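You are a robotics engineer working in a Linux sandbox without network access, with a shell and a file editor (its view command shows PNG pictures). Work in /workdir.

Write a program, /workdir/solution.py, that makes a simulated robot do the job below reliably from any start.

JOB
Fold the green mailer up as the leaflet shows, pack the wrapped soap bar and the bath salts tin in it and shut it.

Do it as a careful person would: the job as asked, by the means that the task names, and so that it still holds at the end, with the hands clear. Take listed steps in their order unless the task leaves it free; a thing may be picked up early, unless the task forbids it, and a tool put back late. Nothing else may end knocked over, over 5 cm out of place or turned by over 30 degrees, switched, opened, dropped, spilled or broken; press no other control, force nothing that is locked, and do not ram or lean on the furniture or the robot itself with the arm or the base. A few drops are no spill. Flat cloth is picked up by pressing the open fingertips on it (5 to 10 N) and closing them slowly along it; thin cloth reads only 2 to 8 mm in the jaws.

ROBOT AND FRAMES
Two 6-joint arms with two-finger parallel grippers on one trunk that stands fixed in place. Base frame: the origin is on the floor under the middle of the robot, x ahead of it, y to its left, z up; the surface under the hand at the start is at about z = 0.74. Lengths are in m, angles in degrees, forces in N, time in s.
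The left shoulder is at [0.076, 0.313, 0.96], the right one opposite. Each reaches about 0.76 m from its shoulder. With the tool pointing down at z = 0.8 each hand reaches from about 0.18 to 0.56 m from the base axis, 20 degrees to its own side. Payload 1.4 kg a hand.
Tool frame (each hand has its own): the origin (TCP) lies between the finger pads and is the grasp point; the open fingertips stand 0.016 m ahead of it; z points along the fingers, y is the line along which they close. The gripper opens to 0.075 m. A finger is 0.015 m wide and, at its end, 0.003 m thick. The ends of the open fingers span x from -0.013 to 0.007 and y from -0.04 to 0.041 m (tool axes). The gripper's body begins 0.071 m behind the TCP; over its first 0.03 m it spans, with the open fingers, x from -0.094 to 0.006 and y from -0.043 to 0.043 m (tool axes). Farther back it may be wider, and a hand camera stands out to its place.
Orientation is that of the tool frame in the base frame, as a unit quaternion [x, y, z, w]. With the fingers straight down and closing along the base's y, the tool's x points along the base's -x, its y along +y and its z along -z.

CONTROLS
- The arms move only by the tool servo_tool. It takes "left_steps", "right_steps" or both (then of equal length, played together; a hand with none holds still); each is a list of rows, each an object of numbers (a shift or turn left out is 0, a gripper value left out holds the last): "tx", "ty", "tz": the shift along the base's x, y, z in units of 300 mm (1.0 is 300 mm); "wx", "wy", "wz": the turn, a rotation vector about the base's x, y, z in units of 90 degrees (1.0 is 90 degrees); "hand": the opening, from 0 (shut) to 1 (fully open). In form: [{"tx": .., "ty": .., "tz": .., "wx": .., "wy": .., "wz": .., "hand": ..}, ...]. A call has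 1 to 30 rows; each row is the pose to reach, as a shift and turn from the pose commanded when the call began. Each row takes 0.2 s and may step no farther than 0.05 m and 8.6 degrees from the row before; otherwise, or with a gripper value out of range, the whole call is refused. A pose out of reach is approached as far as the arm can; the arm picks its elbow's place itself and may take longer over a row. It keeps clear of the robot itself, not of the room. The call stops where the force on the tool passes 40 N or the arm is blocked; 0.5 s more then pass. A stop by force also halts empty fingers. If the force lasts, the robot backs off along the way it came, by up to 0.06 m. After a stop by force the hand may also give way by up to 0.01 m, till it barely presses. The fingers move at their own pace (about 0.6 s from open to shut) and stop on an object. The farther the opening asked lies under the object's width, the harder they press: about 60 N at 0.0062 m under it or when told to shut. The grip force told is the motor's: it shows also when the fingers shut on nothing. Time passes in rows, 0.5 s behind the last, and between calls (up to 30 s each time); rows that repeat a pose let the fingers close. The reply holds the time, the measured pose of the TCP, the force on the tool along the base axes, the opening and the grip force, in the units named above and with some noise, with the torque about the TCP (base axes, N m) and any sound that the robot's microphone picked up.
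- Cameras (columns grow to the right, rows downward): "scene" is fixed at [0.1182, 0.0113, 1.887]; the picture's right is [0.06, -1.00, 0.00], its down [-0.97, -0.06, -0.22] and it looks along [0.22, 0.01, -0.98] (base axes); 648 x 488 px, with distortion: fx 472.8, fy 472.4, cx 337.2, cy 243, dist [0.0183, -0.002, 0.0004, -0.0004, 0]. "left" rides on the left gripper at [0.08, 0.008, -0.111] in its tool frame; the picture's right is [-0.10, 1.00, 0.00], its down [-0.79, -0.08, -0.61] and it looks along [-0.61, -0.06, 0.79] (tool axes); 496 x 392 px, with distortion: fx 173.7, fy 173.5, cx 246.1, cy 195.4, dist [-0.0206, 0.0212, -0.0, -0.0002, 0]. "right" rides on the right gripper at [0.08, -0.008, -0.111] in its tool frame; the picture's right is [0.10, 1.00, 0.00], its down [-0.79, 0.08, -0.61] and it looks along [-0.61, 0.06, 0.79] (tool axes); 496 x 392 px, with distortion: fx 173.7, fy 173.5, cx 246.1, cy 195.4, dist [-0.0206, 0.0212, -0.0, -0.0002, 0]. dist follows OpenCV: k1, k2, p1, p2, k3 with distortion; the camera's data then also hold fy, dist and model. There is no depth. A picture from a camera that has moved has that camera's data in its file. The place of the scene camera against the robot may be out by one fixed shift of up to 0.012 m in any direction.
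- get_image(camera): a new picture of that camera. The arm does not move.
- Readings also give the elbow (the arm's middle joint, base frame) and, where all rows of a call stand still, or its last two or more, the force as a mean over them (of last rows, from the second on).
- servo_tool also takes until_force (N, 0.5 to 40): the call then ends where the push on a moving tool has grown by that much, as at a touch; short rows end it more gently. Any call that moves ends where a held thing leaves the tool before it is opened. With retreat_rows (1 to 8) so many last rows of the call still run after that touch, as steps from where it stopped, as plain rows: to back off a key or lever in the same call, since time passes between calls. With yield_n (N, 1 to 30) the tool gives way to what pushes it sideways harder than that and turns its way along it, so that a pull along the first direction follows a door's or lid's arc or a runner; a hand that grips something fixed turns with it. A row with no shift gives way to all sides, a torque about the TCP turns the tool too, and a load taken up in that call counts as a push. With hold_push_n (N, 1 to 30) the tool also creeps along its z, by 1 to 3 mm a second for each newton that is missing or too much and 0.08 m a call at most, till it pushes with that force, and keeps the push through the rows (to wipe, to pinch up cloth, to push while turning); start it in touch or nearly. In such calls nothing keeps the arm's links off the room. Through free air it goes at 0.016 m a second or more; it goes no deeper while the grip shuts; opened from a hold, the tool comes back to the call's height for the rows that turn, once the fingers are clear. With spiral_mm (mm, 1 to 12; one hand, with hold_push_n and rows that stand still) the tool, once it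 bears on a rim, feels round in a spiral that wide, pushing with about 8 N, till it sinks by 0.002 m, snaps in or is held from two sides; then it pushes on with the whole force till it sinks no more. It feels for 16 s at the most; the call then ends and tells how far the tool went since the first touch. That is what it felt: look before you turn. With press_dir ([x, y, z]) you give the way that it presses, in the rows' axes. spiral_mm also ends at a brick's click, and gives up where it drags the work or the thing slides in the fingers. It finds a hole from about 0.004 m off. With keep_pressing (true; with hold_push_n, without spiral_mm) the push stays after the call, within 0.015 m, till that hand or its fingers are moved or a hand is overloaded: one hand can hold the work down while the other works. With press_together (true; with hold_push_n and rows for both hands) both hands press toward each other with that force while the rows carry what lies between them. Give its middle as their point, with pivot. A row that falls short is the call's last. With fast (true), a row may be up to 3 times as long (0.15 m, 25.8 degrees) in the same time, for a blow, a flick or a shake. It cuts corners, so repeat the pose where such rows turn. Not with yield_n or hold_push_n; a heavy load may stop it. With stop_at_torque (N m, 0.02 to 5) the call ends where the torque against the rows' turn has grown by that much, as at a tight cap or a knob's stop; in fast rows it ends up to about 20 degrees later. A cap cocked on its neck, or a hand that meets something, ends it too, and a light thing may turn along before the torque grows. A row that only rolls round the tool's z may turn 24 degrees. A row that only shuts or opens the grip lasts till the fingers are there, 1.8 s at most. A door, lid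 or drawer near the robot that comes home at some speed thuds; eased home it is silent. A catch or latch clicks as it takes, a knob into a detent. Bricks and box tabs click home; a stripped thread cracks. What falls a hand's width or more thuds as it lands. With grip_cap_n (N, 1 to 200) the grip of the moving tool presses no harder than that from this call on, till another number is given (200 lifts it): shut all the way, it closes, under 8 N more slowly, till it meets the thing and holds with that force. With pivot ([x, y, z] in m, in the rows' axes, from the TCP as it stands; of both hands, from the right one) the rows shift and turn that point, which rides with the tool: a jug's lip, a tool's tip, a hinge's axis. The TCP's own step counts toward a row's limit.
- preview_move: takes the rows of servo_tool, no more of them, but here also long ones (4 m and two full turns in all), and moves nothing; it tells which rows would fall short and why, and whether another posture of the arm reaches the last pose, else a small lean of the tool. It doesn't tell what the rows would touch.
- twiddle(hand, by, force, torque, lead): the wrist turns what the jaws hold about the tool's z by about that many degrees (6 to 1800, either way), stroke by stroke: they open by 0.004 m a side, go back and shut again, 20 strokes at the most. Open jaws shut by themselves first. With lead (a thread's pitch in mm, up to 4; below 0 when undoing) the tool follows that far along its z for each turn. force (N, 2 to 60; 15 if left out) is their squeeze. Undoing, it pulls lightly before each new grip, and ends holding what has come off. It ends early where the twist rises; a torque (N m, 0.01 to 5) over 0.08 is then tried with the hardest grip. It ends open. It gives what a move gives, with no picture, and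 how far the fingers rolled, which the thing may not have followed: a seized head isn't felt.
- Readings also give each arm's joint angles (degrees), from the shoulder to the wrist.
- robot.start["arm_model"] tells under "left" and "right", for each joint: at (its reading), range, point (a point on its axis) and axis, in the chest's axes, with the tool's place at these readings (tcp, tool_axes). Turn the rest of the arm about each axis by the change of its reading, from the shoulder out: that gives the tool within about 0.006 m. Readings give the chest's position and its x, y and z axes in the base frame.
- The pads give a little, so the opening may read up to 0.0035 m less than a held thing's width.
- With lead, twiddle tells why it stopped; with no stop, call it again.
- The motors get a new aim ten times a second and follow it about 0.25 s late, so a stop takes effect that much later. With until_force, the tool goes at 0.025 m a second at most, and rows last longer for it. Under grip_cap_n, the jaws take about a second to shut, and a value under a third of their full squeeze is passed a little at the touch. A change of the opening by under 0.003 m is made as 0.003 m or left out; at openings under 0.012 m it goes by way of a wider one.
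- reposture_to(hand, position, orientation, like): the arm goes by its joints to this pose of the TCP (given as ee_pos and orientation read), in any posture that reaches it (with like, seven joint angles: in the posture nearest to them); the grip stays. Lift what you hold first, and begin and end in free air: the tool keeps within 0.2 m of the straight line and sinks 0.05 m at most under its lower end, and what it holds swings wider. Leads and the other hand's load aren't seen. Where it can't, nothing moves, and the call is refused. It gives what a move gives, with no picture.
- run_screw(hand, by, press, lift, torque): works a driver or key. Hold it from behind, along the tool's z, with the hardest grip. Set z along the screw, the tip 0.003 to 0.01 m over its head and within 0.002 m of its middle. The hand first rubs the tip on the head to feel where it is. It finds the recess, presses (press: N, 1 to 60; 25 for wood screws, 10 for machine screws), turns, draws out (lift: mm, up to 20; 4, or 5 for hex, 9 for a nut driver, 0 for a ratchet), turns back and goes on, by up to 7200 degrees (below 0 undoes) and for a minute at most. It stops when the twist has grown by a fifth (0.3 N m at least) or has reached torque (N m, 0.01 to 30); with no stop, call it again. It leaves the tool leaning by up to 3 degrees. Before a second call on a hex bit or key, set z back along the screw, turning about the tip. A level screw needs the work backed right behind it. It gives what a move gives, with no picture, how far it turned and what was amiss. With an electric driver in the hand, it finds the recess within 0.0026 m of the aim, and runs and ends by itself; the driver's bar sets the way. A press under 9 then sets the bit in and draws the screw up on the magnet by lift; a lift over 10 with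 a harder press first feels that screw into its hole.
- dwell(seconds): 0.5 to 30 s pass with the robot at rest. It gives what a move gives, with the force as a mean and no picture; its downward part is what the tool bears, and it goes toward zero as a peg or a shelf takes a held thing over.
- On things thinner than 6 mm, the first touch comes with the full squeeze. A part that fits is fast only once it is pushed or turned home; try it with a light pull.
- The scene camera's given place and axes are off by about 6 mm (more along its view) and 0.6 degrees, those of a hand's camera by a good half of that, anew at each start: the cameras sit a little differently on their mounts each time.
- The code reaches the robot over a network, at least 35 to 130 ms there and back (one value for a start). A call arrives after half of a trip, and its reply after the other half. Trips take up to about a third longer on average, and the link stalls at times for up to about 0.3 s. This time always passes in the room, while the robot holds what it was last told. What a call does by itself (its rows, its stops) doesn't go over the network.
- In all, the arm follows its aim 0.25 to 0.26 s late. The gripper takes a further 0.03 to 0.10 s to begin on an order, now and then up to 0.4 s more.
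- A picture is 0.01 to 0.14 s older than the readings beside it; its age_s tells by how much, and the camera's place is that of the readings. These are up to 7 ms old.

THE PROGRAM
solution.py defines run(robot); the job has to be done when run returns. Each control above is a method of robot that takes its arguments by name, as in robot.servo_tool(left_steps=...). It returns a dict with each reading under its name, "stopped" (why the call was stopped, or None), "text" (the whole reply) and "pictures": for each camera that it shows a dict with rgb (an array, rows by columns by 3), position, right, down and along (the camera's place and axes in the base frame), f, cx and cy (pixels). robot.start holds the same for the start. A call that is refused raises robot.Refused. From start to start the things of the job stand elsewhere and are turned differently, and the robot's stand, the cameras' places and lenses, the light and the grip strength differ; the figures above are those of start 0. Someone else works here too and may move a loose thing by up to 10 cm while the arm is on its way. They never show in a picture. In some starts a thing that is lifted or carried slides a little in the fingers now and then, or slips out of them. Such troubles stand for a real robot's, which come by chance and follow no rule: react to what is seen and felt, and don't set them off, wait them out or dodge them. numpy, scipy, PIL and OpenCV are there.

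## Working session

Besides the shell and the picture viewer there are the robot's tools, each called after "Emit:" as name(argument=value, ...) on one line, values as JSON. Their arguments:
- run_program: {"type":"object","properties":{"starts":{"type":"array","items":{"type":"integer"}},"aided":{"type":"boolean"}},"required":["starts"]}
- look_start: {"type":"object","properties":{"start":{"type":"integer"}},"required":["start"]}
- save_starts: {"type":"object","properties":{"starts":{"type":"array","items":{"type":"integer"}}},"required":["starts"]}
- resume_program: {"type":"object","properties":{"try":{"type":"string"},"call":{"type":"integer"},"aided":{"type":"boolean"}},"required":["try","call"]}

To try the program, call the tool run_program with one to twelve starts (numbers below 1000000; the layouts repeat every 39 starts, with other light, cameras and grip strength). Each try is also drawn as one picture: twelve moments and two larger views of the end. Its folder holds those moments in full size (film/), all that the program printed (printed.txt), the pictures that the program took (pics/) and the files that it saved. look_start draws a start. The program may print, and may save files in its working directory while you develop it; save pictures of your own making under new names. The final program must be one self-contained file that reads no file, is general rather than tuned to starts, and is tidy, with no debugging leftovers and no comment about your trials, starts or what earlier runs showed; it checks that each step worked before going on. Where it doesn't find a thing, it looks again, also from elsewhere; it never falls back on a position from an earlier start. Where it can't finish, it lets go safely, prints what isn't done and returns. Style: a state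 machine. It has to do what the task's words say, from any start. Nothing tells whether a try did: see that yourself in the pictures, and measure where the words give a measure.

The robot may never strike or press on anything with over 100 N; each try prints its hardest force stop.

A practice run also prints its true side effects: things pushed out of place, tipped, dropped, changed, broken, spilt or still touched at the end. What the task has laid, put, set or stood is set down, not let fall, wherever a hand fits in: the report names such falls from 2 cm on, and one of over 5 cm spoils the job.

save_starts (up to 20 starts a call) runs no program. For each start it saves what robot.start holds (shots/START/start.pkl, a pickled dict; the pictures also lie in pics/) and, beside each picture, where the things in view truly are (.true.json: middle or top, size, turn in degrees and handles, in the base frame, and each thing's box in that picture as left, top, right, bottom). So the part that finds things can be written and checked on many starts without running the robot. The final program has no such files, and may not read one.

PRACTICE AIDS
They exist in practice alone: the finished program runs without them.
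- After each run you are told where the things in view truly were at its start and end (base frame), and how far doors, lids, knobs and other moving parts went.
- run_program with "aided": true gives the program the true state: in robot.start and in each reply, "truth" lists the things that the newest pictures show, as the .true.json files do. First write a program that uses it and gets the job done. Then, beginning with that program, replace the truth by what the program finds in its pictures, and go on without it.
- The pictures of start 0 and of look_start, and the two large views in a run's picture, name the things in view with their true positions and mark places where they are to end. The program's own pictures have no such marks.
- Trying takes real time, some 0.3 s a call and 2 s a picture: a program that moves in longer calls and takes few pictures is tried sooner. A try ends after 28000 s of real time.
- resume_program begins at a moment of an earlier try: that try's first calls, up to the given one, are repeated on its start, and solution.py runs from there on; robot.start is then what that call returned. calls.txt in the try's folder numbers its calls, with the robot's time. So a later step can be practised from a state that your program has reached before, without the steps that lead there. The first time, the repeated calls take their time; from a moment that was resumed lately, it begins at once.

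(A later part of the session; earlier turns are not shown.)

```bash
cd /workdir && cat src/e_model.py src/f_see.py src/f_table.py
```

```text
# ---------------------------------------------------------------- the mailer's shape

def _panels():
    """The flat blank in mm, x to the right and y toward the lid.

    For each panel: the panel it hangs on, a point of its crease, the crease's axis, its outline.
    """
    ear = [(88.4, 58.5), (137, 58.5), (139.5, 61), (139.5, 101), (115, 114.5), (88.4, 116.5)]
    notch = [(-10.5, -117.6), (-7.4, -110.2), (0, -107.1), (7.4, -110.2), (10.5, -117.6)]
    corner = [(77.7, 227.3), (77.7, 263), (76, 271.5), (71.2, 279), (64, 283.8), (55.5, 285.5)]
    panels = {
        'base': (None, None, None, [(-90.8, -56), (90.8, -56), (90.8, 56), (-90.8, 56)]),
        'front': ('base', (0, -56), (-1, 0), [(-88.4, -56), (-88.4, -117.6), *notch, (88.4, -117.6), (88.4, -56)]),
        'back': ('base', (0, 56), (1, 0), [(-88.4, 56), (88.4, 56), (88.4, 118), (-88.4, 118)]),
        'lid': ('back', (0, 118), (1, 0), [(-82.6, 118), (82.6, 118), (82.6, 227.3), (-82.6, 227.3)]),
        'tuck': ('lid', (0, 227.3), (1, 0), corner + [(-x, y) for x, y in corner[::-1]])}
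    for side, s in (('R', 1), ('L', -1)):
        for name, parent, x, outline in (
                ('outer', 'base', 90.8, [(90.8, -56), (152.8, -56), (152.8, 56), (90.8, 56)]),
                ('top', 'outer' + side, 152.8, [(152.8, -53.6), (157.6, -53.6), (157.6, 53.6), (152.8, 53.6)]),
                ('inner', 'top' + side, 157.6, [(157.6, -53.6), (217, -50.5), (217, 50.5), (157.6, 53.6)]),
                ('earF', 'front', 88.4, [(x, -y) for x, y in ear[::-1]]),
                ('earB', 'back', 88.4, ear),
                ('wing', 'lid', 82.6, [(82.6, 122), (95, 124), (110, 134), (124, 150), (135.5, 167), (135.5, 204),
                                       (82.6, 223.5)])):
            panels[name + side] = (parent, (s * x, 0), (0, -s), [(s * a, b) for a, b in outline[::s]])
    return panels


PANELS = _panels()
NAMES = list(PANELS)
OUTLINE = {name: np.array([mm(x, y, 0) for x, y in panel[3]]) for name, panel in PANELS.items()}


def _along(outline, step):
    """Points along an outline, and its direction at each."""
    points, ways = [], []
    for a, b in zip(outline, np.roll(outline, -1, 0)):
        count = max(1, int(np.linalg.norm(b - a) / step))
        points += [a + (b - a) * (k + 0.5) / count for k in range(count)]
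        ways += [unit(b - a)] * count
    return np.array(points), np.array(ways)


_RIMS = [_along(OUTLINE[name], 0.005) for name in NAMES]
RIM, RIM_WAY = (np.vstack(part) for part in zip(*_RIMS))
RIM_PANEL = np.concatenate([np.full(len(points), i) for i, (points, _) in enumerate(_RIMS)])
FINE_OUTLINE = {name: np.array([a + (b - a) * k / 4 for a, b in zip(Q, np.roll(Q, -1, 0)) for k in range(4)])
                for name, Q in OUTLINE.items()}


def _flat_map():
    numbers = np.full((640, 640), -1, np.int16)
    for i, name in enumerate(NAMES):
        cv2.fillPoly(numbers, [np.round((OUTLINE[name][:, :2] * 1000 + 320) * 16).astype(np.int32)], i, shift=4)
    return numbers


def panel_at(points, numbers=_flat_map()):
    """The number of the panel at each of these points of the flat blank, or -1."""
    cells = np.clip(points[..., :2] * 1000 + 320.5, 0, 639).astype(int)
    return numbers[cells[..., 1], cells[..., 0]]


def lineage(name):
    """A panel and those that it hangs on."""
    return [name] + lineage(PANELS[name][0]) if name else []


RIM_CUT = panel_at(RIM + 0.0018 * np.cross(RIM_WAY, UP)) < 0            # cut edges, as against creases
RIM_HANGS_ON = np.array([[crease in lineage(name) for crease in NAMES] for name in NAMES])[RIM_PANEL]


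class Mailer:
    """The mailer's pose and the angle of each crease, in degrees from flat."""

    def __init__(self, pose, angles=None):
        self.pose = pose
        self.angles = {name: 0.0 for name in NAMES[1:]} | (angles or {})
        self.panels = {'base': pose}
        for name, (parent, point, axis, _) in list(PANELS.items())[1:]:
            R, point = turn((*axis, 0), self.angles[name]), mm(*point, 0)
            self.panels[name] = self.panels[parent] @ Pose(point - R @ point, R)
        self.R = np.array([panel.R for panel in self.panels.values()])
        self.t = np.array([panel.t for panel in self.panels.values()])

    @staticmethod
    def lying(x, y, yaw, angles=None):
        return Mailer(Pose((x, y, TABLE + CARD / 2), rz(yaw)), angles)

    @property
    def yaw(self):
        return heading(self.pose.R[:, 0])

    def folded(self, **angles):
        return Mailer(self.pose, self.angles | angles)

    def at(self, x, y, z=0.0, panel='base'):
        """The place of a point given in mm in a panel's flat coordinates."""
        return self.panels[panel](mm(x, y, z))

    def way(self, x, y, z=0.0, panel='base'):
        return self.panels[panel].R @ vec(x, y, z)

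    def outlines(self):
        return [self.panels[name](OUTLINE[name]) for name in NAMES]

    def pierced(self, panel, points):
        """How far (mm) these points reach through a panel from its outer face."""
        local = self.panels[panel].inverse()(points)
        hull = cv2.convexHull(OUTLINE[panel][:, :2].astype(np.float32))[:, 0]
        edge, to = np.roll(hull, -1, 0) - hull, local[:, None, :2] - hull
        within = (edge[:, 0] * to[..., 1] >= edge[:, 1] * to[..., 0]).all(1)
        return 1000 * (local[within, 2].max(initial=0) + CARD / 2)

    def rim(self, chosen=slice(None)):
        """Points along all outlines, and the outlines' direction there."""
        R, t = self.R[RIM_PANEL[chosen]], self.t[RIM_PANEL[chosen]]
        return np.einsum('nij,nj->ni', R, RIM[chosen]) + t, np.einsum('nij,nj->ni', R, RIM_WAY[chosen])

    def hides(self, points, eye):
        """Which of these points a panel hides from the eye."""
        local, eye = (points - self.t[:, None]) @ self.R, (eye - self.t[:, None]) @ self.R
        beyond = local[..., 2] * np.sign(eye[..., 2]) < -0.7 * CARD
        crossing = eye + (local - eye) * (eye[..., 2] / np.where(beyond, eye[..., 2] - local[..., 2], 1))[..., None]
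        return (beyond & (panel_at(crossing) == np.arange(len(NAMES))[:, None])).any(0)

    def silhouette(self, view):
        mask = np.zeros((view.h, view.w), np.uint8)
        for name in NAMES:
            points = (view.pose.inverse() @ self.panels[name])(FINE_OUTLINE[name])
            points = points[points[:, 2] > 0.01]
            if len(points) > 2:
                cv2.fillPoly(mask, [np.round(view.lens(points) * 16).astype(np.int32)], 1, shift=4)
        return mask


# ---------------------------------------------------------------- seeing the mailer

GREEN, NOT_GREEN = 0.10, 0.07          # greenness of the board at least, and of the room at most


def outline_matches(view, mailer, reach):
    """Finds the green outline within reach pixels of where the model has it.

    Gives the rim points that were found, their places in the picture and the outward normals there.
    """
    points, ways = mailer.rim()
    uv = view.project(points)
    along = view.project(points + ways * 1e-3) - uv
    normals = along[:, ::-1] * vec(1, -1) / (np.linalg.norm(along, axis=1)[:, None] + 1e-9)
    mask = mailer.silhouette(view).astype(np.float32)
    outer, inner = sample(mask, np.stack([uv + 3 * normals, uv - 3 * normals]))
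    normals[outer > inner] *= -1
    seen = np.flatnonzero((np.abs(outer - inner) > 0.9) & view.inside(uv, 4))
    if not len(seen):
        return seen, uv[seen], normals[seen]
    uv, normals = uv[seen], normals[seen]
    s, k = np.arange(-reach - 3, reach + 3.01, 0.5), 6
    line = uv[:, None] + normals[:, None] * s[None, :, None]
    green, colour = sample(view.green, line), sample(view.colour, line)
    edge = (green[:, :-2 * k] > GREEN) & (green[:, 2 * k:] < NOT_GREEN) & \
        (colour[:, 2 * k:, 1] > 0.8 * colour[:, :-2 * k, 1])
    score = edge * (green[:, k - 2:-k - 2] - green[:, k + 2:-k + 2]) * np.exp(-0.5 * (s[k:-k] / reach) ** 2)
    best, rows = score.argmax(1), np.arange(len(seen))
    found = score[rows, best] > 0.02
    window = colour[rows[:, None], best[:, None] + np.arange(2 * k + 1)]
    step = window[:, 0] - window[:, -1]
    share = np.einsum('nkc,nc->nk', window - window[:, -1:], step) / ((step * step).sum(1)[:, None] + 1e-6)
    offset = s[best] + (np.clip(share, -0.2, 1.2).sum(1) - 0.5) * 0.5
    return seen[found], (uv + normals * offset[:, None])[found], normals[found]


def search_blank(views):
    """The flat blank's place on the table, from its green shape, and how well that fits (1 is perfect)."""
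    cell, x0, y0, size = 0.005, -0.15, -0.7, 280
    X, Y = np.meshgrid(x0 + cell * np.arange(size), y0 + cell * np.arange(size), indexing='ij')
    grid = np.stack([X, Y, np.full_like(X, TABLE)], -1)
    votes, counts = np.zeros((2, size, size), np.float32)
    for view in views:
        uv = view.project(grid)
        green, light = sample(view.green, uv), sample(view.soft[..., 1], uv)
        known = view.inside(uv) & ((green > GREEN) | (light > 0.6 * np.median(view.soft[..., 1])))
        votes += known * np.where(green > GREEN, 1.0, -0.6)
        counts += known
    evidence = (votes / np.maximum(counts, 1)).astype(np.float32)
    best, half = (-1.0,), 68
    for yaw in range(-180, 180, 4):
        shape = np.zeros((2 * half + 1,) * 2, np.float32)
        for outline in OUTLINE.values():
            cells = (outline @ rz(yaw).T)[:, 1::-1] / cell + half
            cv2.fillPoly(shape, [np.round(cells * 16).astype(np.int32)], 1, shift=4)
        pattern = 2 * shape - cv2.dilate(shape, np.ones((9, 9)))
        score = cv2.matchTemplate(evidence, pattern, cv2.TM_CCORR) / shape.sum()
        i, j = np.unravel_index(score.argmax(), score.shape)
        best = max(best, (float(score[i, j]), x0 + (i + half) * cell, y0 + (j + half) * cell, yaw))
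    return Mailer.lying(*best[1:]), best[0]


def locate_camera(view, mailer, reaches=(24, 16, 10, 5, 3, 3)):
    """Fits the view's pose to the mailer.  Gives the weight matrix of that fit, or None for a poor one."""
    prior, x = view.pose, np.zeros(6)
    for reach in reaches:
        chosen, uv, normals = outline_matches(view, mailer, reach)
        points = mailer.rim(chosen)[0]

        def misfit(x):
            return np.r_[((view.project(points, prior.nudged(x)) - uv) * normals).sum(1), x / np.repeat([0.02, 0.1], 3)]

        fit = least_squares(misfit, x, loss='cauchy', f_scale=reach / 5, x_scale=0.01, max_nfev=15)
        x = fit.x
        view.pose = prior.nudged(x)
    if (np.abs(fit.fun[:-6]) < 0.8).sum() < 90:
        view.pose = prior
        return None
    return fit.jac.T @ fit.jac


FINGER_MARK = mm(6.3, 0, 15.2)          # midway between the two places where the fingers look 3 mm thick


def fingertips(views, mount):
    """Where the middle between the open fingertips lies in the camera's axes, or None if they are not made out."""
    step = 0.25
    Y, Z = np.meshgrid(np.arange(-60, 60, step), np.arange(36, -4, -step))
    uv = views[0].lens(mount.inverse()(np.stack([np.full_like(Y, 6.0), Y, Z], -1) / 1000))
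    found = []
    for view in views:
        light, rays = sample(view.colour[..., 1], uv), []
        for side in (-1, 1):
            columns = np.abs(Y[0] - side * 39) < 17
            patch, y = light[:, columns], Y[0, columns]
            around = np.r_[patch[:120, :12].ravel(), patch[:120, -12:].ravel(), patch[:20].ravel()]
            ground, finger = np.median(around), np.percentile(patch[-50:], 15)
            dark = (ground - patch) / max(ground - finger, 1)
            dark = dark * cv2.dilate((dark > 0.5).astype(np.uint8), np.ones((21, 21)))
            widths = dark.sum(1) * step
            thin = np.flatnonzero(widths[:-10] < 3.0)
            if len(thin) and around.std() < 0.25 * (ground - finger):
                row = thin.max()
                band = dark[row:row + 8].sum(0)
                z = np.interp(3.0, widths[row:row + 2], Z[row:row + 2, 0])
                ray = mm(6, band @ y / (band.sum() + 1e-9), z) - mount.t
                rays.append(ray / ray[2])
        if len(rays) == 2:
            found.append(mount.R.T @ (rays[0] + rays[1]) / 2 * 0.078 / (rays[1][1] - rays[0][1]))
    return np.median(found, axis=0) if len(found) > 1 else None


def calibrate(rig, blank, views):
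    """Fits both arms' errors and the blank's place to hand pictures of the flat blank.  Gives the blank."""
    marks = {name: fingertips([v for v in views if v.name == name], rig.arms[name].told_mount) for name in SIDES}
    spread = np.r_[np.radians([1.2, 1.0, 1.0, 1.5, 1.5, 1.5]), [0.004] * 3, np.radians([0.5] * 3), np.radians([0.3] * 4)]
    floor = np.diag(np.r_[[0.0006] * 3, np.radians([0.15] * 3)] ** 2)
    shots = []
    for view in views:
        weight = locate_camera(view, blank)
        if weight is not None:
            whiten = np.linalg.inv(np.linalg.cholesky(np.linalg.inv(weight) * 1.5 + floor))
            shots.append((view, blank.pose.inverse() @ view.pose, whiten))
    if min(sum(view.name == name for view, _, _ in shots) for name in SIDES) < 4:
        raise Trouble('too few good pictures of the blank')

    def unpack(x):
        return blank.pose.nudged(np.r_[x[:2] * 0.03, 0, 0, 0, x[2] * 0.1]), \
            {'left': x[3:19] * spread, 'right': x[19:] * spread}

    def misfit(x):
        pose, errors = unpack(x)
        out = [x]
        for view, relative, whiten in shots:
            camera = rig.arms[view.name].camera_pose(view.q, view.lag, errors[view.name])
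            out.append(whiten @ camera.minus(pose @ relative))
        for name, mark in marks.items():
            if mark is not None:
                out.append((rig.arms[name].mount(errors[name])(mark) - FINGER_MARK) / 0.0004)
        return np.concatenate(out)

    fit = least_squares(misfit, np.zeros(35), loss='soft_l1', f_scale=2.0, max_nfev=25)
    pose, errors = unpack(fit.x)
    for name, arm in rig.arms.items():
        arm.errors = errors[name]
        arm.tip_in_camera = arm.mount(arm.errors).inverse() @ TIP
        rig.keys[name] = rig.here(name)
    for view in views:
        view.pose = rig.arms[view.name].camera_pose(view.q, view.lag)
    note('calibrated', len(shots), 'rms', np.sqrt((fit.fun[35:] ** 2).mean()), marks, fit.x)
    return Mailer(pose)


# ---------------------------------------------------------------- seeing the table and the things on it

class Grid:
    """Level cells at one height; rows run along x and columns along y."""

    def __init__(self, centre, half, cell, z=TABLE):
        self.cell = cell
        self.xs, self.ys = (c + cell * np.arange(-round(h / cell), round(h / cell) + 1) for c, h in zip(centre, half))
        X, Y = np.meshgrid(self.xs, self.ys, indexing='ij')
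        self.points = np.stack([X, Y, np.full_like(X, z)], -1)

    def cover(self, polygons):
        """1 in the cells under these polygons, else 0."""
        mask = np.zeros(self.points.shape[:2], np.float32)
        for polygon in polygons:
            cells = (polygon[:, :2] - self.points[0, 0, :2])[:, ::-1] / self.cell
            cv2.fillPoly(mask, [np.round(cells * 16).astype(np.int32)], 1, shift=4)
        return mask


def whole_table(z=TABLE):
    return Grid((0.5, 0), (0.4, 0.68), 0.005, z)


def grown(mask, cells):
    return cv2.dilate(mask.astype(np.float32), np.ones((2 * cells + 1,) * 2))


def balance(views, blank):
    """Finds each camera's colour gains from the table round the blank, and applies them to these views."""
    grid = whole_table()
    under = grid.cover(blank.outlines())
    ring, gains = grown(under, 12) > grown(under, 3), {}
    for name in {view.name for view in views}:
        seen = np.vstack([view.colours(grid.points)[ring] for view in views if view.name == name])
        seen = seen[seen[:, 1] > 0.7 * np.percentile(seen[seen[:, 1] > 0, 1], 70)]
        gains[name] = TABLE_COLOUR / np.median(seen, axis=0)
    for view in views:
        view.balance(gains[view.name])
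    return gains


class Table:
    """For each y, the stretch of x over which the table top is free: from its near edge to what stands at the back."""

    def __init__(self, views, blank, things):
        grid = whole_table()
        colours = np.array([view.colours(grid.points) for view in views])
        lit = colours[..., 1] > 65
        like = lit & (np.abs(greenness(colours) - greenness(TABLE_COLOUR)) < 0.011)
        share = cv2.blur(like.sum(0) / np.maximum(lit.sum(0), 1), (3, 3))
        loose = grown(grid.cover([thing.outline() for thing in things]), 5)
        under = grown(grid.cover(blank.outlines()), 2)
        free = (share > 0.45) | (loose > 0)
        middle = np.searchsorted(grid.xs, np.clip(blank.pose.t[0], 0.33, 0.42))
        blocked = cv2.morphologyEx((~free & (under == 0)).astype(np.uint8), cv2.MORPH_OPEN, np.ones((4, 4))) > 0
        blocked[0] = blocked[-1] = True
        self.ys = grid.ys
        self.far = minimum_filter1d(median_filter(grid.xs[middle + blocked[middle:].argmax(0)], 7), 5)
        edges = grid.xs[middle - blocked[middle::-1].argmax(0)]
        self.near = np.percentile(edges[np.abs(grid.ys) < 0.4], 60)

    def clearance(self, points, radii=0.0):
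        """How far balls about these points keep from what stands at the back, which leans away as it rises."""
        sideways = np.linspace(-0.06, 0.06, 13)
        far = np.interp(points[:, 1:2] + sideways, self.ys, self.far) + 0.4 * np.maximum(points[:, 2:] - TABLE, 0)
        return (np.hypot(np.maximum(far - points[:, :1], 0), sideways).min(1) - radii).min()


class Thing:
    """The soap bar, known by the brown band on its top, or the round purple tin."""
    HEIGHT = 0.018

    def __init__(self, name, side, width):
        self.name, self.side, self.width, self.round = name, side, width, name == 'tin'
        self.shape = np.array([rz(a) @ vec(width / 2, 0, 0) for a in range(0, 360, 20)] if self.round else
                              [vec(0.035 * x, width / 2 * y, 0) for x, y in ((1, 1), (-1, 1), (-1, -1), (1, -1))])
        self.pose = None

    def outline(self):
        return self.pose(self.shape)

    def marks(self, view, grid):
        """From 1 where the view shows the thing's colour to -1 where it shows another; 0 where it is dark."""
        colours = view.colours(grid.points)
        green, warm = greenness(colours), warmth(colours)
        beyond = np.minimum(-0.02 - green, 0.015 - warm) / 0.012 if self.round else \
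            np.minimum((warm - 0.068) / 0.025, (0.03 - green) / 0.01)
        return (np.clip(beyond, -1, 1) * (colours.sum(-1) > 170)).astype(np.float32)

    def hints(self, views):
        """The places on the table that show most of the thing's colour, best first."""
        grid = whole_table(TABLE + self.HEIGHT)
        marks = np.array([self.marks(view, grid) for view in views])
        share = np.maximum(marks, 0).sum(0) / ((marks != 0).sum(0) + 1)
        score = cv2.GaussianBlur(share, (0, 0), 2.5) - 1.5 * cv2.GaussianBlur(share, (0, 0), 8)
        peaks = (score > grown(score, 8) - 1e-6) & (score > 0.02) & (grid.points[..., 0] > BODY_FRONT)
        return grid.points[peaks][np.argsort(-score[peaks])][:4]

    def fit(self, views, near, reach=0.018, weight=0.15):
        """How well the thing fits within reach of a place (1 is perfect), and its best pose there.

        weight is the doubt that the views have to outweigh.
        """
        top, cell, half = vec(near[0], near[1], TABLE + self.HEIGHT), 0.0015, 44
        grid, stencil = Grid(top, (reach + half * cell,) * 2, cell, top[2]), Grid((0, 0), (half * cell,) * 2, cell)
        yaws, scores = [0] if self.round else range(0, 180, 3), 0.0
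        for view in views:
            marks, ray = self.marks(view, grid), view.pose.t - top
            share = unit(ray)[2] ** 3 * min(1.5, view.f[0] / np.linalg.norm(ray) / 600)
            foot = np.clip(ray * self.HEIGHT / (ray[2] + self.HEIGHT), -0.03, 0.03)
            maps = []
            for yaw in yaws:
                corners = np.vstack([self.shape, self.shape + foot]) if self.round else self.shape * vec(1, 0.37, 0)
                inner = stencil.cover([cv2.convexHull((corners @ rz(yaw).T)[:, :2].astype(np.float32))[:, 0]])
                ring = grown(inner, 5) - inner
                maps.append(cv2.matchTemplate(marks, inner / inner.sum() - ring / ring.sum(), cv2.TM_CCORR) / 2)
            scores += share * np.array(maps)
            weight += share * np.sqrt((marks != 0)[half // 2:-half // 2, half // 2:-half // 2].mean())
        k, i, j = np.unravel_index(scores.argmax(), scores.shape)
        return float(scores.max() / weight), Pose((grid.xs[i + half], grid.ys[j + half], TABLE), rz(yaws[k]))

    def find(self, views):
        """Looks for the thing all over the table, and tells whether it was found."""
        score, pose = max((self.fit(views, hint) for hint in self.hints(views)), key=lambda fit: fit[0], default=(0, None))
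        if score > 0.3:
            self.pose = pose
        return score > 0.3
```

```bash
cd /workdir && sed -n '1,/STEP lift the front wall 1/p' runs/137_start44/log.txt | grep -v "calibrated\|^ *-\?[0-9]\|down \|dragged \|trimmed " | sed -E 's/ +/ /g' | cut -c1-230 | head -30; grep -n "right_steps" runs/137_start44/calls.txt | head -2 | cut -c1-200;  sed -n '/STEP fold the right ears in 1/,/STEP lift the right/p' runs/137_start54/log.txt | grep -v "SAVED\|PIN" | sed -E 's/ tip \[[^]]*\]//; s/ +/ /g' | cut -c1-230 | head -12
```

```text
search [0.32 0.14 0.741] -115.99999999988401 0.513205349445343
blank [0.3241 0.1408 0.741 ] -118.23129189275777 scene [-0.0171 -0.0082 -0.0049 -0.0064 -0.0047 0.0241]
table near 0.16999999999999998 far [0.58 0.57 0.55 0.54 0.51 0.9 0.9 0.9 0.9 0.9 0.9 0.9 0.9 0.9 0.9 0.9 0.68]
shift [-0.011 -0.0036 0. 0. 0. 0.028 ]
 soap [0.4615 0.27 0.74 ] err [ 2. -0.6]
 tin [ 0.5695 -0.06 0.74 ] err [0.7 0.4]
SAVED call 37 t=43.5 surveyed
hover soap 0.77 [-0.0015 -0.003 0. 0. 0. 0. ]
hover soap 0.77 [-0.0045 -0.0015 0. 0. 0. 0.0175]
hover tin 0.78 [-0.0015 0.0015 0. 0. 0. 0. ]
TROUBLE the tin is not in the fingers
[63] SEE 0.90 0.3s at [0.327 0.142] -118.5 off [ 3. 0.8 -0.3] err [ 3. 0.8 -0.3] tilt 0 
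hover tin 0.76 [-0.0045 0.0015 0. 0. 0. 0. ]
 TEXT 79 stopped in row 5 (right hand): the force on the tool passed its limit at 40 N (the readings are from after the stop); the commanded pose is now the measured one
TROUBLE a move was stopped: stopped in row 5 (right hand): the force on the tool passed its limit at 40 N (the readings are from after the stop); the commanded pose is now the measured one
[94] SEE 0.88 0.3s at [0.327 0.142] -118.5 off [-0.4 -0.1 0. ] err [ 2.7 0.8 -0.3] tilt 0 
hover tin 0.75 [0.003 0. 0. 0. 0. 0. ]
hover tin 0.8 [0.0015 0.0045 0. 0. 0. 0. ]
[108] SEE 0.90 0.3s at [0.327 0.142] -118.5 off [-0.1 0. 0. ] err [ 2.6 0.8 -0.3] tilt 0 
PLACE [0.356 0.125 0.741] -74 2 2 room 10 here -90 gap 0.136
[118] SEE 0.94 0.4s at [0.343 0.132] -93.6 off [-3.5 1.4 -5.1] err [ 1.5 1.6 -0.2] tilt 0 
[126] SEE 0.94 0.4s at [0.351 0.128] -77.7 off [-4.7 3.3 -3.7] err [ 1.8 1.8 -0.2] tilt 0 
[134] SEE 0.95 0.4s at [0.355 0.128] -75.1 off [-1.4 2.5 -1.1] err [ 2.1 0.9 -0. ] tilt 0 
[138] SEE 0.92 0.3s at [0.354 0.128] -75.0 off [-0.4 0.1 0. ] err [1.6 1.1 0. ] tilt 0 
STEP lift the front wall 1
STEP fold the right ears in 1
[302] SEE 0.84 2.5s at [0.376 0.006] -88.2 off [ 2.9 1.7 -0.6] err [ 1.3 2.4 -0.3] tilt 0 front=90(-1) back=85(+1) lid=-35 earFR=-17(+1) earBR=-46 earFL=88(-2) earBL=87(+1) wingL=17
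 [305] pressed earBR 156 right box [56.2 39.8 28.2] err [ 5.8 -0.3 3.4] [ 0.4 -0.9 -0.4] F [2.5, -0.5, -2.9] w 0.0
[313] SEE 0.85 7.0s at [0.375 0.005] -87.7 off [-1. -0.4 0.5] err [0.2 1.9 0. ] tilt 0 front=91(-0) back=86(+1) lid=-37 earFR=-17(+1) earBR*=-48(-1) earFL=89(-1) earBL=87(+1) wingL=17
STEP fold the right ears in 2
 [317] pressed earBR 156 right box [56.4 38.4 27.3] err [6.3 0.3 2.7] [ 0.1 -0.9 -0.5] F [2.7, 0.0, -3.0] w 0.0
[325] SEE 0.88 9.3s at [0.38 0.005] -88.8 off [ 4.4 -0.4 -1.1] err [ 4.6 1.5 -1. ] tilt 0 front=90(-1) back=73(+1) lid=-36 earFR=-17(-0) earBR*=84(-1) earFL=90(+0) earBL=88(+3) wingL=17
STEP fold the right ears in 1
 [329] pressed earFR 156 right box [ 60.5 -40.4 20.4] err [-10.1 2.3 0.6] [0.5 2.2 0.3] F [-4.6, -0.6, 1.7] w 0.0
[337] SEE 0.88 6.8s at [0.375 0.005] -87.6 off [-4.5 -0.1 1.2] err [1.1 1.4 0.1] tilt 0 front=91(-0) back=73(+1) lid=-37 earFR*=86(-1) earBR=83(-1) earFL=92(+2) earBL=87(+1) wingL=17
STEP lift the right flap 1
```

View /workdir/runs/137_start44/film.png

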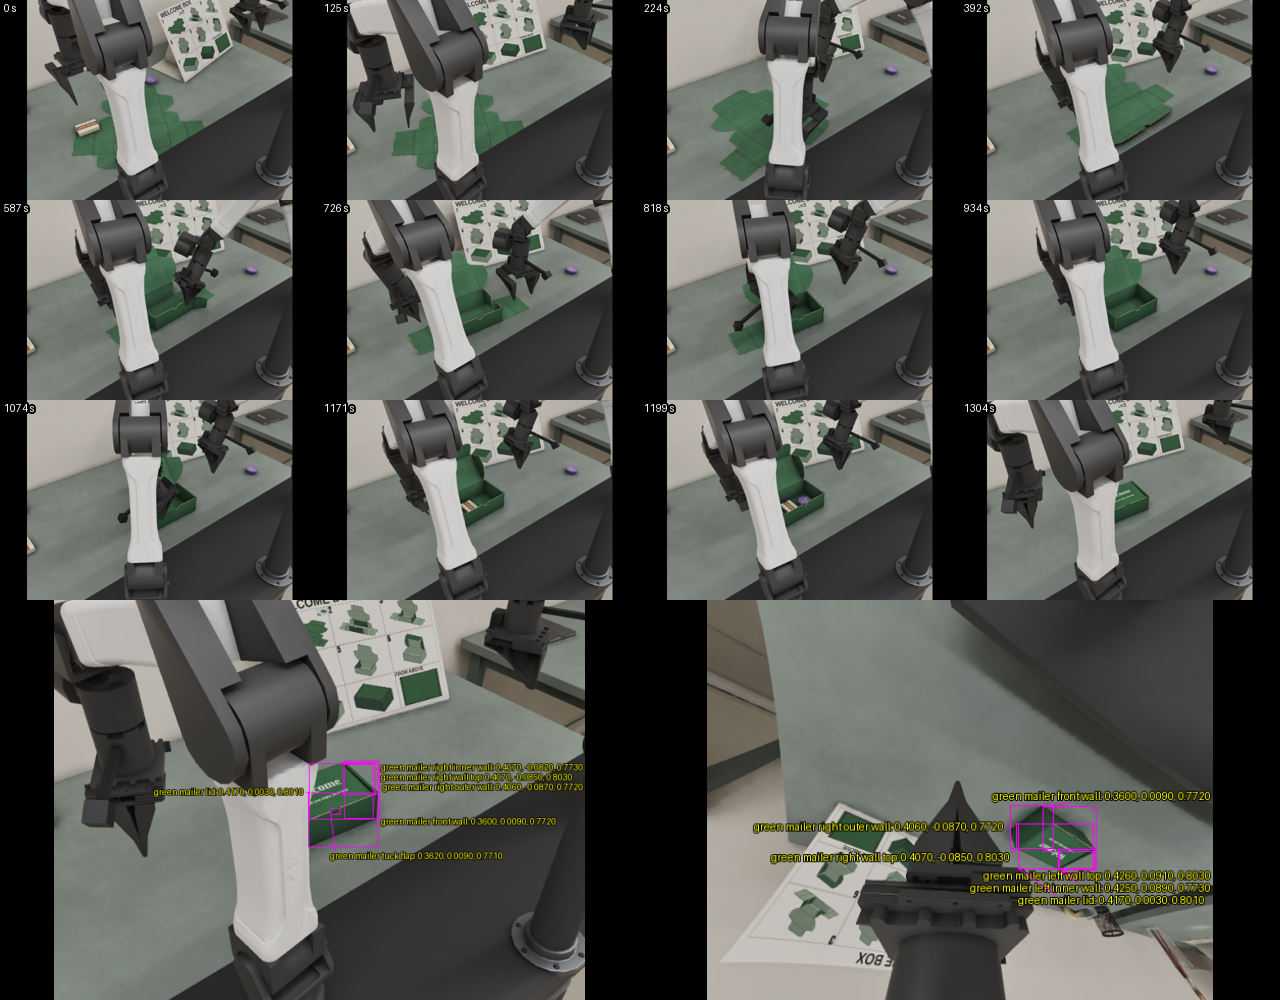

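```bash
cd /workdir && ls && wc -l src/*.py && cat mk.py && cat exp/all.py && cat tmp/sub.py
```

```text
dsum
exp
last
lg
ls1
mk.py
mku
old
pic
pics
rl
rs
runs
shots
solution.py
src
start0
steps
tmp
   122 src/a_geo.py
    62 src/b_cam.py
   129 src/c_arm.py
   170 src/d_rig.py
   137 src/e_model.py
   153 src/f_see.py
   130 src/f_table.py
   142 src/f_track.py
   143 src/g_job.py
   176 src/h_fold.py
   207 src/i_walls.py
   166 src/j_lid.py
   232 src/k_move.py
   102 src/l_plan.py
   173 src/m_machine.py
  2244 total
#!/usr/bin/env python3
"""mk.py exp.py [state.pkl] : builds a development solution.py"""
import sys,glob,base64,zlib,os
src=''.join(open(f).read() for f in sorted(glob.glob('/workdir/src/[a-y]_*.py')))
st='None' if len(sys.argv)<3 else repr([base64.b64encode(zlib.compress(open(f,'rb').read())).decode() for f in sys.argv[2:]])
ops=open('/workdir/exp/ops.py').read() if os.path.exists('/workdir/exp/ops.py') else ''
open('/workdir/solution.py','w').write(src+open('/workdir/exp/dev.py').read()+f'\nSTATE={st}\n'+ops+open(sys.argv[1]).read())
compile(open('/workdir/solution.py').read(),'solution.py','exec')
def main(job):
    machine_of(job).run()
def sub(f,a,b,n=1):
    f='/workdir/'+f; s=open(f).read(); assert s.count(a)>=1,(f,a); open(f,'w').write(s.replace(a,b) if n==0 else s.replace(a,b,n))
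```

```bash
cd /workdir && cat src/m_machine.py src/g_job.py
```

```text
# ---------------------------------------------------------------- the order of work

PATIENCE = 10                 # so many troubles without progress end the work


class Step:
    """One step: what it is for, how it is done, and how it shows that it is done.

    needs are the steps whose results it builds on, and outcome gives the expected angle and the range of each crease it bends.
    """

    def __init__(self, purpose, act, done, tries=4, needs=(), **outcome):
        self.purpose, self.act, self.done, self.tries, self.needs, self.outcome = purpose, act, done, tries, needs, outcome


def bent(least, *panels):
    return lambda job: sum(job.box.angles[panel] for panel in panels) >= least


def ear_step(s, wall):
    ear = ear_name(s, wall)
    return Step(f'fold the {HAND[s]} ears in', lambda job: job.fold_ear(s, wall), bent(68, ear), **{ear: (88, 30)})


def side_steps(s):
    outer, top, inner = (name + LETTER[s] for name in ('outer', 'top', 'inner'))
    lift = Step(f'lift the {HAND[s]} flap', lambda job: job.lift_flap(s), bent(9, outer, top, inner), 8,
                **{top: (2, 4), inner: (12, 14)})
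    return [lift, Step(f'roll the {HAND[s]} wall in', lambda job: job.roll_side(s), lambda job: job.locked(top), 5, [lift],
                       **{outer: (85, 30), top: (90, 10), inner: (90, 40)})]


def wing_steps(s):
    wing = 'wing' + LETTER[s]
    bend = Step(f'bend the {HAND[s]} wing', lambda job: job.bend_wing(s), bent(28, wing), **{wing: (40, 25)})
    return [bend, Step(f'fold the {HAND[s]} wing', lambda job: job.fold_wing(s), bent(82, wing), 4, [bend], **{wing: (92, 30)})]


def packing_step(name):
    return Step(f'pack the {name}', lambda job: job.pack(job.things[name]), lambda job: job.holds(job.things[name]), 6)


LIFT_FRONT = Step('lift the front wall', lambda job: job.lift_front(), bent(8, 'front'), 12, front=(14, 18))
LIFT_WING = Step("lift the lid's wing", lambda job: job.lift_wing(),
                 lambda job: bent(20, 'wingL')(job) or RAISE_LID.done(job), 12, wingL=(28, 30))
RAISE_LID = Step('raise the lid', lambda job: job.raise_lid(), bent(24, 'back', 'lid'), 5, [LIFT_WING],
                 back=(36, 25), lid=(0, 20), wingL=(28, 20))
FLAPS = [Step('fold the tuck flap', lambda job: job.fold_tuck(), bent(42, 'tuck'), tuck=(58, 30)),
         *wing_steps(LEFT), *wing_steps(RIGHT)]
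CREASE_LID = Step('crease the lid', lambda job: job.crease_lid(), bent(28, 'lid'), 4, FLAPS, lid=(42, 25))
STAGES = [       # the steps of one stage are done with the mailer in one place
    [LIFT_FRONT, LIFT_WING, RAISE_LID],
    [Step('fold the back wall up', lambda job: job.fold_back_wall(),
          lambda job: job.box.angles['back'] > 72 and job.box.angles['lid'] < 0, 4,
          back=(86, 25), lid=(-30, 25), wingL=(24, 24), earBL=(-20, 30), earBR=(-20, 30)),
     Step('fold the front wall up', lambda job: job.fold_front_wall(), bent(70, 'front'), 4, [LIFT_FRONT],
          front=(88, 30), earFL=(-10, 30), earFR=(-10, 30)),
     *[ear_step(s, wall) for s in (LEFT, RIGHT) for wall in ('back', 'front')], *side_steps(RIGHT), *side_steps(LEFT)],
    FLAPS,
    [packing_step('soap'), packing_step('tin'), CREASE_LID,
     Step('shut the lid', lambda job: job.shut(), lambda job: job.is_shut(), 5, [CREASE_LID], lid=(91, 45), tuck=(88, 35))]]


class Machine:
    """The state machine.  Each state is a method that gives the next state."""

    def __init__(self, job):
        self.job = job
        self.stages = [list(stage) for stage in STAGES]
        self.placed = self.cleared = False
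        self.tries = collections.Counter()
        self.outcome, self.troubles = {}, 0

    def run(self):
        state = self.survey
        while state:
            try:
                state = state()
            except Trouble as trouble:
                note('TROUBLE', trouble)
                self.troubles += 1
                self.reason = str(trouble)
                state = self.recover if self.troubles < PATIENCE else self.give_up

    def survey(self):
        self.job.survey()
        return self.clear

    def clear(self):
        """Gets the soap and the tin out of the way of the folding."""
        job = self.job
        for thing in job.things.values():
            for _ in range(4):
                if not job.aside(thing):
                    job.put_aside(thing)
            if not job.aside(thing):
                raise Trouble(f'the {thing.name} stays in the way')
            job.park(HAND[thing.side])
        job.see(job.box.pose)
        self.cleared = True
        return self.choose

    def choose(self):
        """Strikes the steps that are done off the list."""
        while self.stages and self.stages[0][0].done(self.job):
            self.stages[0].pop(0)
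            self.troubles = 0
            if not self.stages[0]:
                self.stages.pop(0)
                self.placed = False
        if not self.stages:
            return self.finish
        steps = self.stages[0]
        while wanting := [step for step in steps[0].needs if not step.done(self.job)]:
            steps.insert(0, wanting[0])
        if self.tries[steps[0]] >= steps[0].tries:
            self.reason = 'it did not work in several tries'
            return self.give_up
        return self.place

    def place(self):
        """Slides the mailer to where there is room for the stage, or for its first steps, unless it stands well enough."""
        job, (step, *rest) = self.job, self.stages[0]
        if self.placed and job.rehearse([step])(job.box.pose) > 2:
            return self.work
        for count in dict.fromkeys((len(rest), len(rest) // 2, 0)):
            goal, room = job.place_for([step, *rest[:count]])
            if room > (7 if count else 2):
                slack = job.rehearse([step, *rest[:count]])
                note('PLACE', goal.t, round(heading(goal.R[:, 0])), count, len(rest), 'room', round(room), 'here', round(slack(job.box.pose)), 'gap', round(gap(job.box.pose, goal), 3))
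                if gap(job.box.pose, goal) > 0.04 or slack(job.box.pose) < min(room, AMPLE) - 3:
                    job.bring(goal, slack)
                self.placed = True
                return self.work
        raise Trouble(f'there is no room on the table to {step.purpose}')

    def work(self):
        step = self.stages[0][0]
        self.job.attempt, self.outcome = self.tries[step], step.outcome
        note('STEP', step.purpose, self.tries[step] + 1)
        save(self.job, machine=self)
        self.tries[step] += 1
        step.act(self.job)
        return self.inspect

    def inspect(self):
        """Looks at what the last step has made of the mailer."""
        job = self.job
        job.see(**{name: hope for name, hope in self.outcome.items() if not job.locked(name)})
        self.outcome = {}
        return self.choose if self.cleared else self.clear

    def recover(self):
        self.job.withdraw()
        if self.job.table is None:
            return self.survey
        following = self.inspect()
        while self.job.lost:
            self.job.search(self.job.things[self.job.lost.pop()])
        return following

    def finish(self):
        self.job.unpin()
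        self.job.park()
        print('Done: the mailer is folded, packed and shut.')

    def give_up(self):
        print(f'Not done: {", ".join(dict.fromkeys(step.purpose for stage in self.stages for step in stage))} '
              f'({self.reason}).')
        note('GIVE UP', self.reason)
        self.job.withdraw()


# ---------------------------------------------------------------- the job

LEFT, RIGHT = -1, 1
HAND = {LEFT: 'left', RIGHT: 'right'}
LETTER = {LEFT: 'L', RIGHT: 'R'}
EDGE_HOLDS = ((16, 4, 17, 3), (16, 4, 17, 0), (19, 4, 20, 3), (17, 5, 13, 0))     # push of each fingertip, squeeze, inward push
PINS = {'back': (-12, -34, (28, 28, 90), 17), 'front': (28, 24, (30, 8, 90), 20)}     # by wall: place, lean, push
FRONT_PLAN = {10: (22, 6, 90, 40, -108), 45: (30, 16, 90, 40, -108), 90: (36, 25, 95, 42, -108),
              125: (42, 30, 105, 62, -106)}
FRONT_EAR_PLAN = {0: (20, 25, 90, 129, -72), 35: (25, 22, 90, 128, -80), 80: (50, 8, 80, 125, -92),
                  150: (38, -12, 80, 122, -76)}
BACK_EAR_PLAN = {0: (60, 10, 0, 128, 90), 80: (45, 30, 0, 128, 99), 150: (25, 53, 0, 128, 79)}
BACK_WALL_PLAN = {24: (0, 30, 1.0, 2), 50: (-8, 26, 1.7, 0.5), 90: (-14, 18, 2.1, 0),      # lid, wing, push, pull
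                  140: (-52, 13, 3.0, 0), 162: (-70, 10, 4.0, 0)}
FLAP_PLAN = {15: (42, 11, 52, 1.5, 0, 3.5), 35: (40, 9, 50, 1.5, 0, 3.5), 48: (35, 7, 48, 1.5, 14, 3.5),
             60: (32, 5, 46, 1.5, 28, 3.5), 75: (30, 4, 45, 1.5, 28, 2), 91: (26, 5, 42, 1.5, 28, 1)}
TOP_ARC = ((20, 32, 40, 6), (36, 36, 36, 9.5), (55, 40, 30, 11), (78, 42, 22, 12), (95, 45, 14, 12.5))    # top, inner wall, lean, push
TAB_PULLS = ((85, 50, 8, 15), (83, 24, 4, 10), (81, 50, 14, 24), (85, 52, 20, 30))     # front wall, height, squeeze, pull
BACK_PLAN = {0: (74, 3, 0, 78, 86)}
ASTRIDE = {56: (35, 26, 90), 68: (35, 12, 90)}          # the hand's lean, by the lid's angle
DRAG_SPOTS = [(-190, -25), (190, -25), (-196, 15), (196, 15), (-115, -85), (115, -85), (-115, 85), (115, 85),
              (-110, 185), (110, 185), (0, 255), (0, 170), (0, 0), (0, -85)]
ASIDE_DEPTHS = {LEFT: (0.5, 0.45, 0.4), RIGHT: (0.37, 0.33, 0.29)}
ASIDE_HEADINGS = {LEFT: (5,), RIGHT: (20, 50, 80, -20)}
PACKED_AT = {'soap': (-20, 3, 90), 'tin': (38, 0, 180)}
LOOKOUTS = [(0.27, 0.36, 0.95, -25), (0.36, 0.36, 0.93, 25), (0.40, 0.25, 0.99, -20), (0.30, 0.22, 0.97, -80)]
HOME = Mailer.lying(0.38, 0.0, -86).pose
PLACES = sorted((Mailer.lying(0.38 + 0.012 * i, 0.025 * j, -86 + 4 * k).pose
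                 for i in range(-5, 9) for j in range(-3, 8) for k in range(-6, 6)),
                key=lambda pose: gap(pose, HOME))
AMPLE = 10.0                  # slack beyond this is of no further use
SIDE_VIEWS = [(30, 5, 85), (10, 5, 70), (-10, 10, 50)]
FREE_DOUBT, PRESSED_DOUBT, SCENE_DOUBT = (0.0015, 0.4), (0.006, 2.0), (0.0015, 0.08)    # of a camera's pose: m, degrees
CREASE = 0.8                  # a crease's stiffness, in N m per radian and metre
YIELD, SET = 15.0, 0.6        # a crease keeps about this share of what it is bent beyond this angle
CREASE_LENGTH = {name: np.ptp(OUTLINE[name] @ vec(*PANELS[name][2], 0)) for name in NAMES[1:]}


def steps(first, last, size):
    return np.linspace(first, last, max(1, int(np.ceil(abs(last - first) / size))) + 1)


def between(table, at):
    """The row of a table of rows by number, interpolated."""
    return [np.interp(at, list(table), column) for column in np.transpose(list(table.values()))]


def ear_name(s, wall):
    return f'ear{wall[0].upper()}{LETTER[s]}'


def hand_axes(yaw, out=0.0, roll=0.0):
    """Fingers down with the camera on the side opposite the heading yaw; out tilts them toward that heading."""
    return rz(yaw) @ ry(-out) @ rx(roll) @ DOWN


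class Job:
    def __init__(self, robot):
        self.rig = Rig(robot)
        self.box = self.table = None
        self.things = {'soap': Thing('soap', LEFT, 0.046), 'tin': Thing('tin', RIGHT, 0.051)}
        self.pinned = None
        self.attempt = 0
        self.lost = set()                         # the things that have to be looked for
        self.loose = set()                        # the creases that have been bent and can still give

    def park_key(self, name, grip=None):
        side = 1 if name == 'left' else -1
        return Key((0.27, side * 0.36, 0.95), hand_axes(-side * 25), grip)

    def park(self, *names, grip=None):
        self.rig.move(speed=0.2, settle=1, **{name: self.park_key(name, grip) for name in names or SIDES})

    def survey(self):
        rig = self.rig
        self.park(grip=OPENING)
        views = [rig.look(name) for name in ('scene', *SIDES)]
        blank, score = search_blank(views)
        note('search', blank.pose.t, blank.yaw, score)
        shots = []
        for name in SIDES:
            side = rig.arms[name].side
            for x, y, z, yaw, out, roll in ((0.33, 0.10, 0.92, -20, 0, 0), (0.30, 0.02, 0.86, 10, 20, -15),
                                            (0.40, 0.02, 0.87, -50, 15, 15), (0.36, -0.03, 0.86, -90, 25, 0),
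                                            (0.28, 0.04, 0.85, -100, -5, -15), (0.38, 0.12, 0.85, -110, 10, 25),
                                            (0.35, 0.14, 0.85, -45, -10, -10)):
                rig.move(speed=0.2, settle=2, **{name: Key((x, side * y, z), hand_axes(side * yaw, out, side * roll))})
                shots.append(rig.look(name))
            self.park(name)
        self.box = calibrate(rig, blank, shots)
        scene = rig.look('scene')
        rig.gains = balance([*shots, scene], self.box)
        if locate_camera(scene, self.box, (16, 10, 5, 3, 3)) is not None:
            rig.scene_pose = scene.pose
        note('blank', self.box.pose.t, self.box.yaw, 'scene', scene.pose.minus(scene.told))
        views = [*shots, scene, *[rig.look(name) for name in SIDES]]
        for thing in self.things.values():
            if not thing.find(views):
                self.search(thing)
        self.table = Table(views, self.box, self.things.values())
        self.surveyed(views)

    def aside(self, thing):
        return np.linalg.norm(thing.pose.t - self.spot_for(thing)) < 0.04

    def see(self, pose=None, **angles):
        """Brings the mailer's model up to date from pictures.

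        pose is where it has been slid to, and angles gives the expected angle and the range of each crease that has
        been worked on.  For those, the free hands also look from the side.
        """
        rig = self.rig
        self.loose |= set(angles)
        free = [s for s in HAND if not self.pinned or self.pinned[0] != s]
        for s in free:
            rig.realign(HAND[s])
        sights = [Sight(rig.look(HAND[s]), FREE_DOUBT if s in free else PRESSED_DOUBT) for s in HAND]
        above = Sight(rig.look('scene'), SCENE_DOUBT)
        lookouts = {}
        for s in free if angles else ():
            keys = (self.key(s, 180, y, 105, (32, front, twist)) for y, front, twist in SIDE_VIEWS)
            lookouts[HAND[s]] = next((key for key in keys if self.slack(s, key) > 4), self.ready(s))
        if lookouts:
            rig.move(speed=0.2, settle=2, **lookouts)
            sights += [Sight(rig.look(name), FREE_DOUBT) for name in lookouts]
            rig.move(speed=0.2, settle=0, **{HAND[s]: self.ready(s) for s in free})
        box, share = track([*sights, above], self.box, pose or self.box.pose, angles, self.loose)
        if share < 0.5:
            raise Trouble('the mailer is not seen as it should be')
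        self.box = box

    def withdraw(self):
        """Eases off and lets go, then takes both hands away along their fingers and upward."""
        order, self.pinned, ways = sorted(HAND, key=lambda s: bool(self.pinned and self.pinned[0] == s)), None, []
        for s in order:
            here = self.rig.here(HAND[s])
            free = Key(here.pose.t, here.pose.R, min(OPENING, self.rig.width(HAND[s]) + 0.016), wait=2)
            back = self.backed(free, 0.05)
            ways.insert(0, (s, here))
            ways += [(s, key) for key in (free, back, self.raised(back, max(0.0, 0.9 - back.pose.t[2])), self.park_key(HAND[s]))]
        for s, key in ways:
            with contextlib.suppress(Trouble):
                self.go(s, key, speed=0.1)
```

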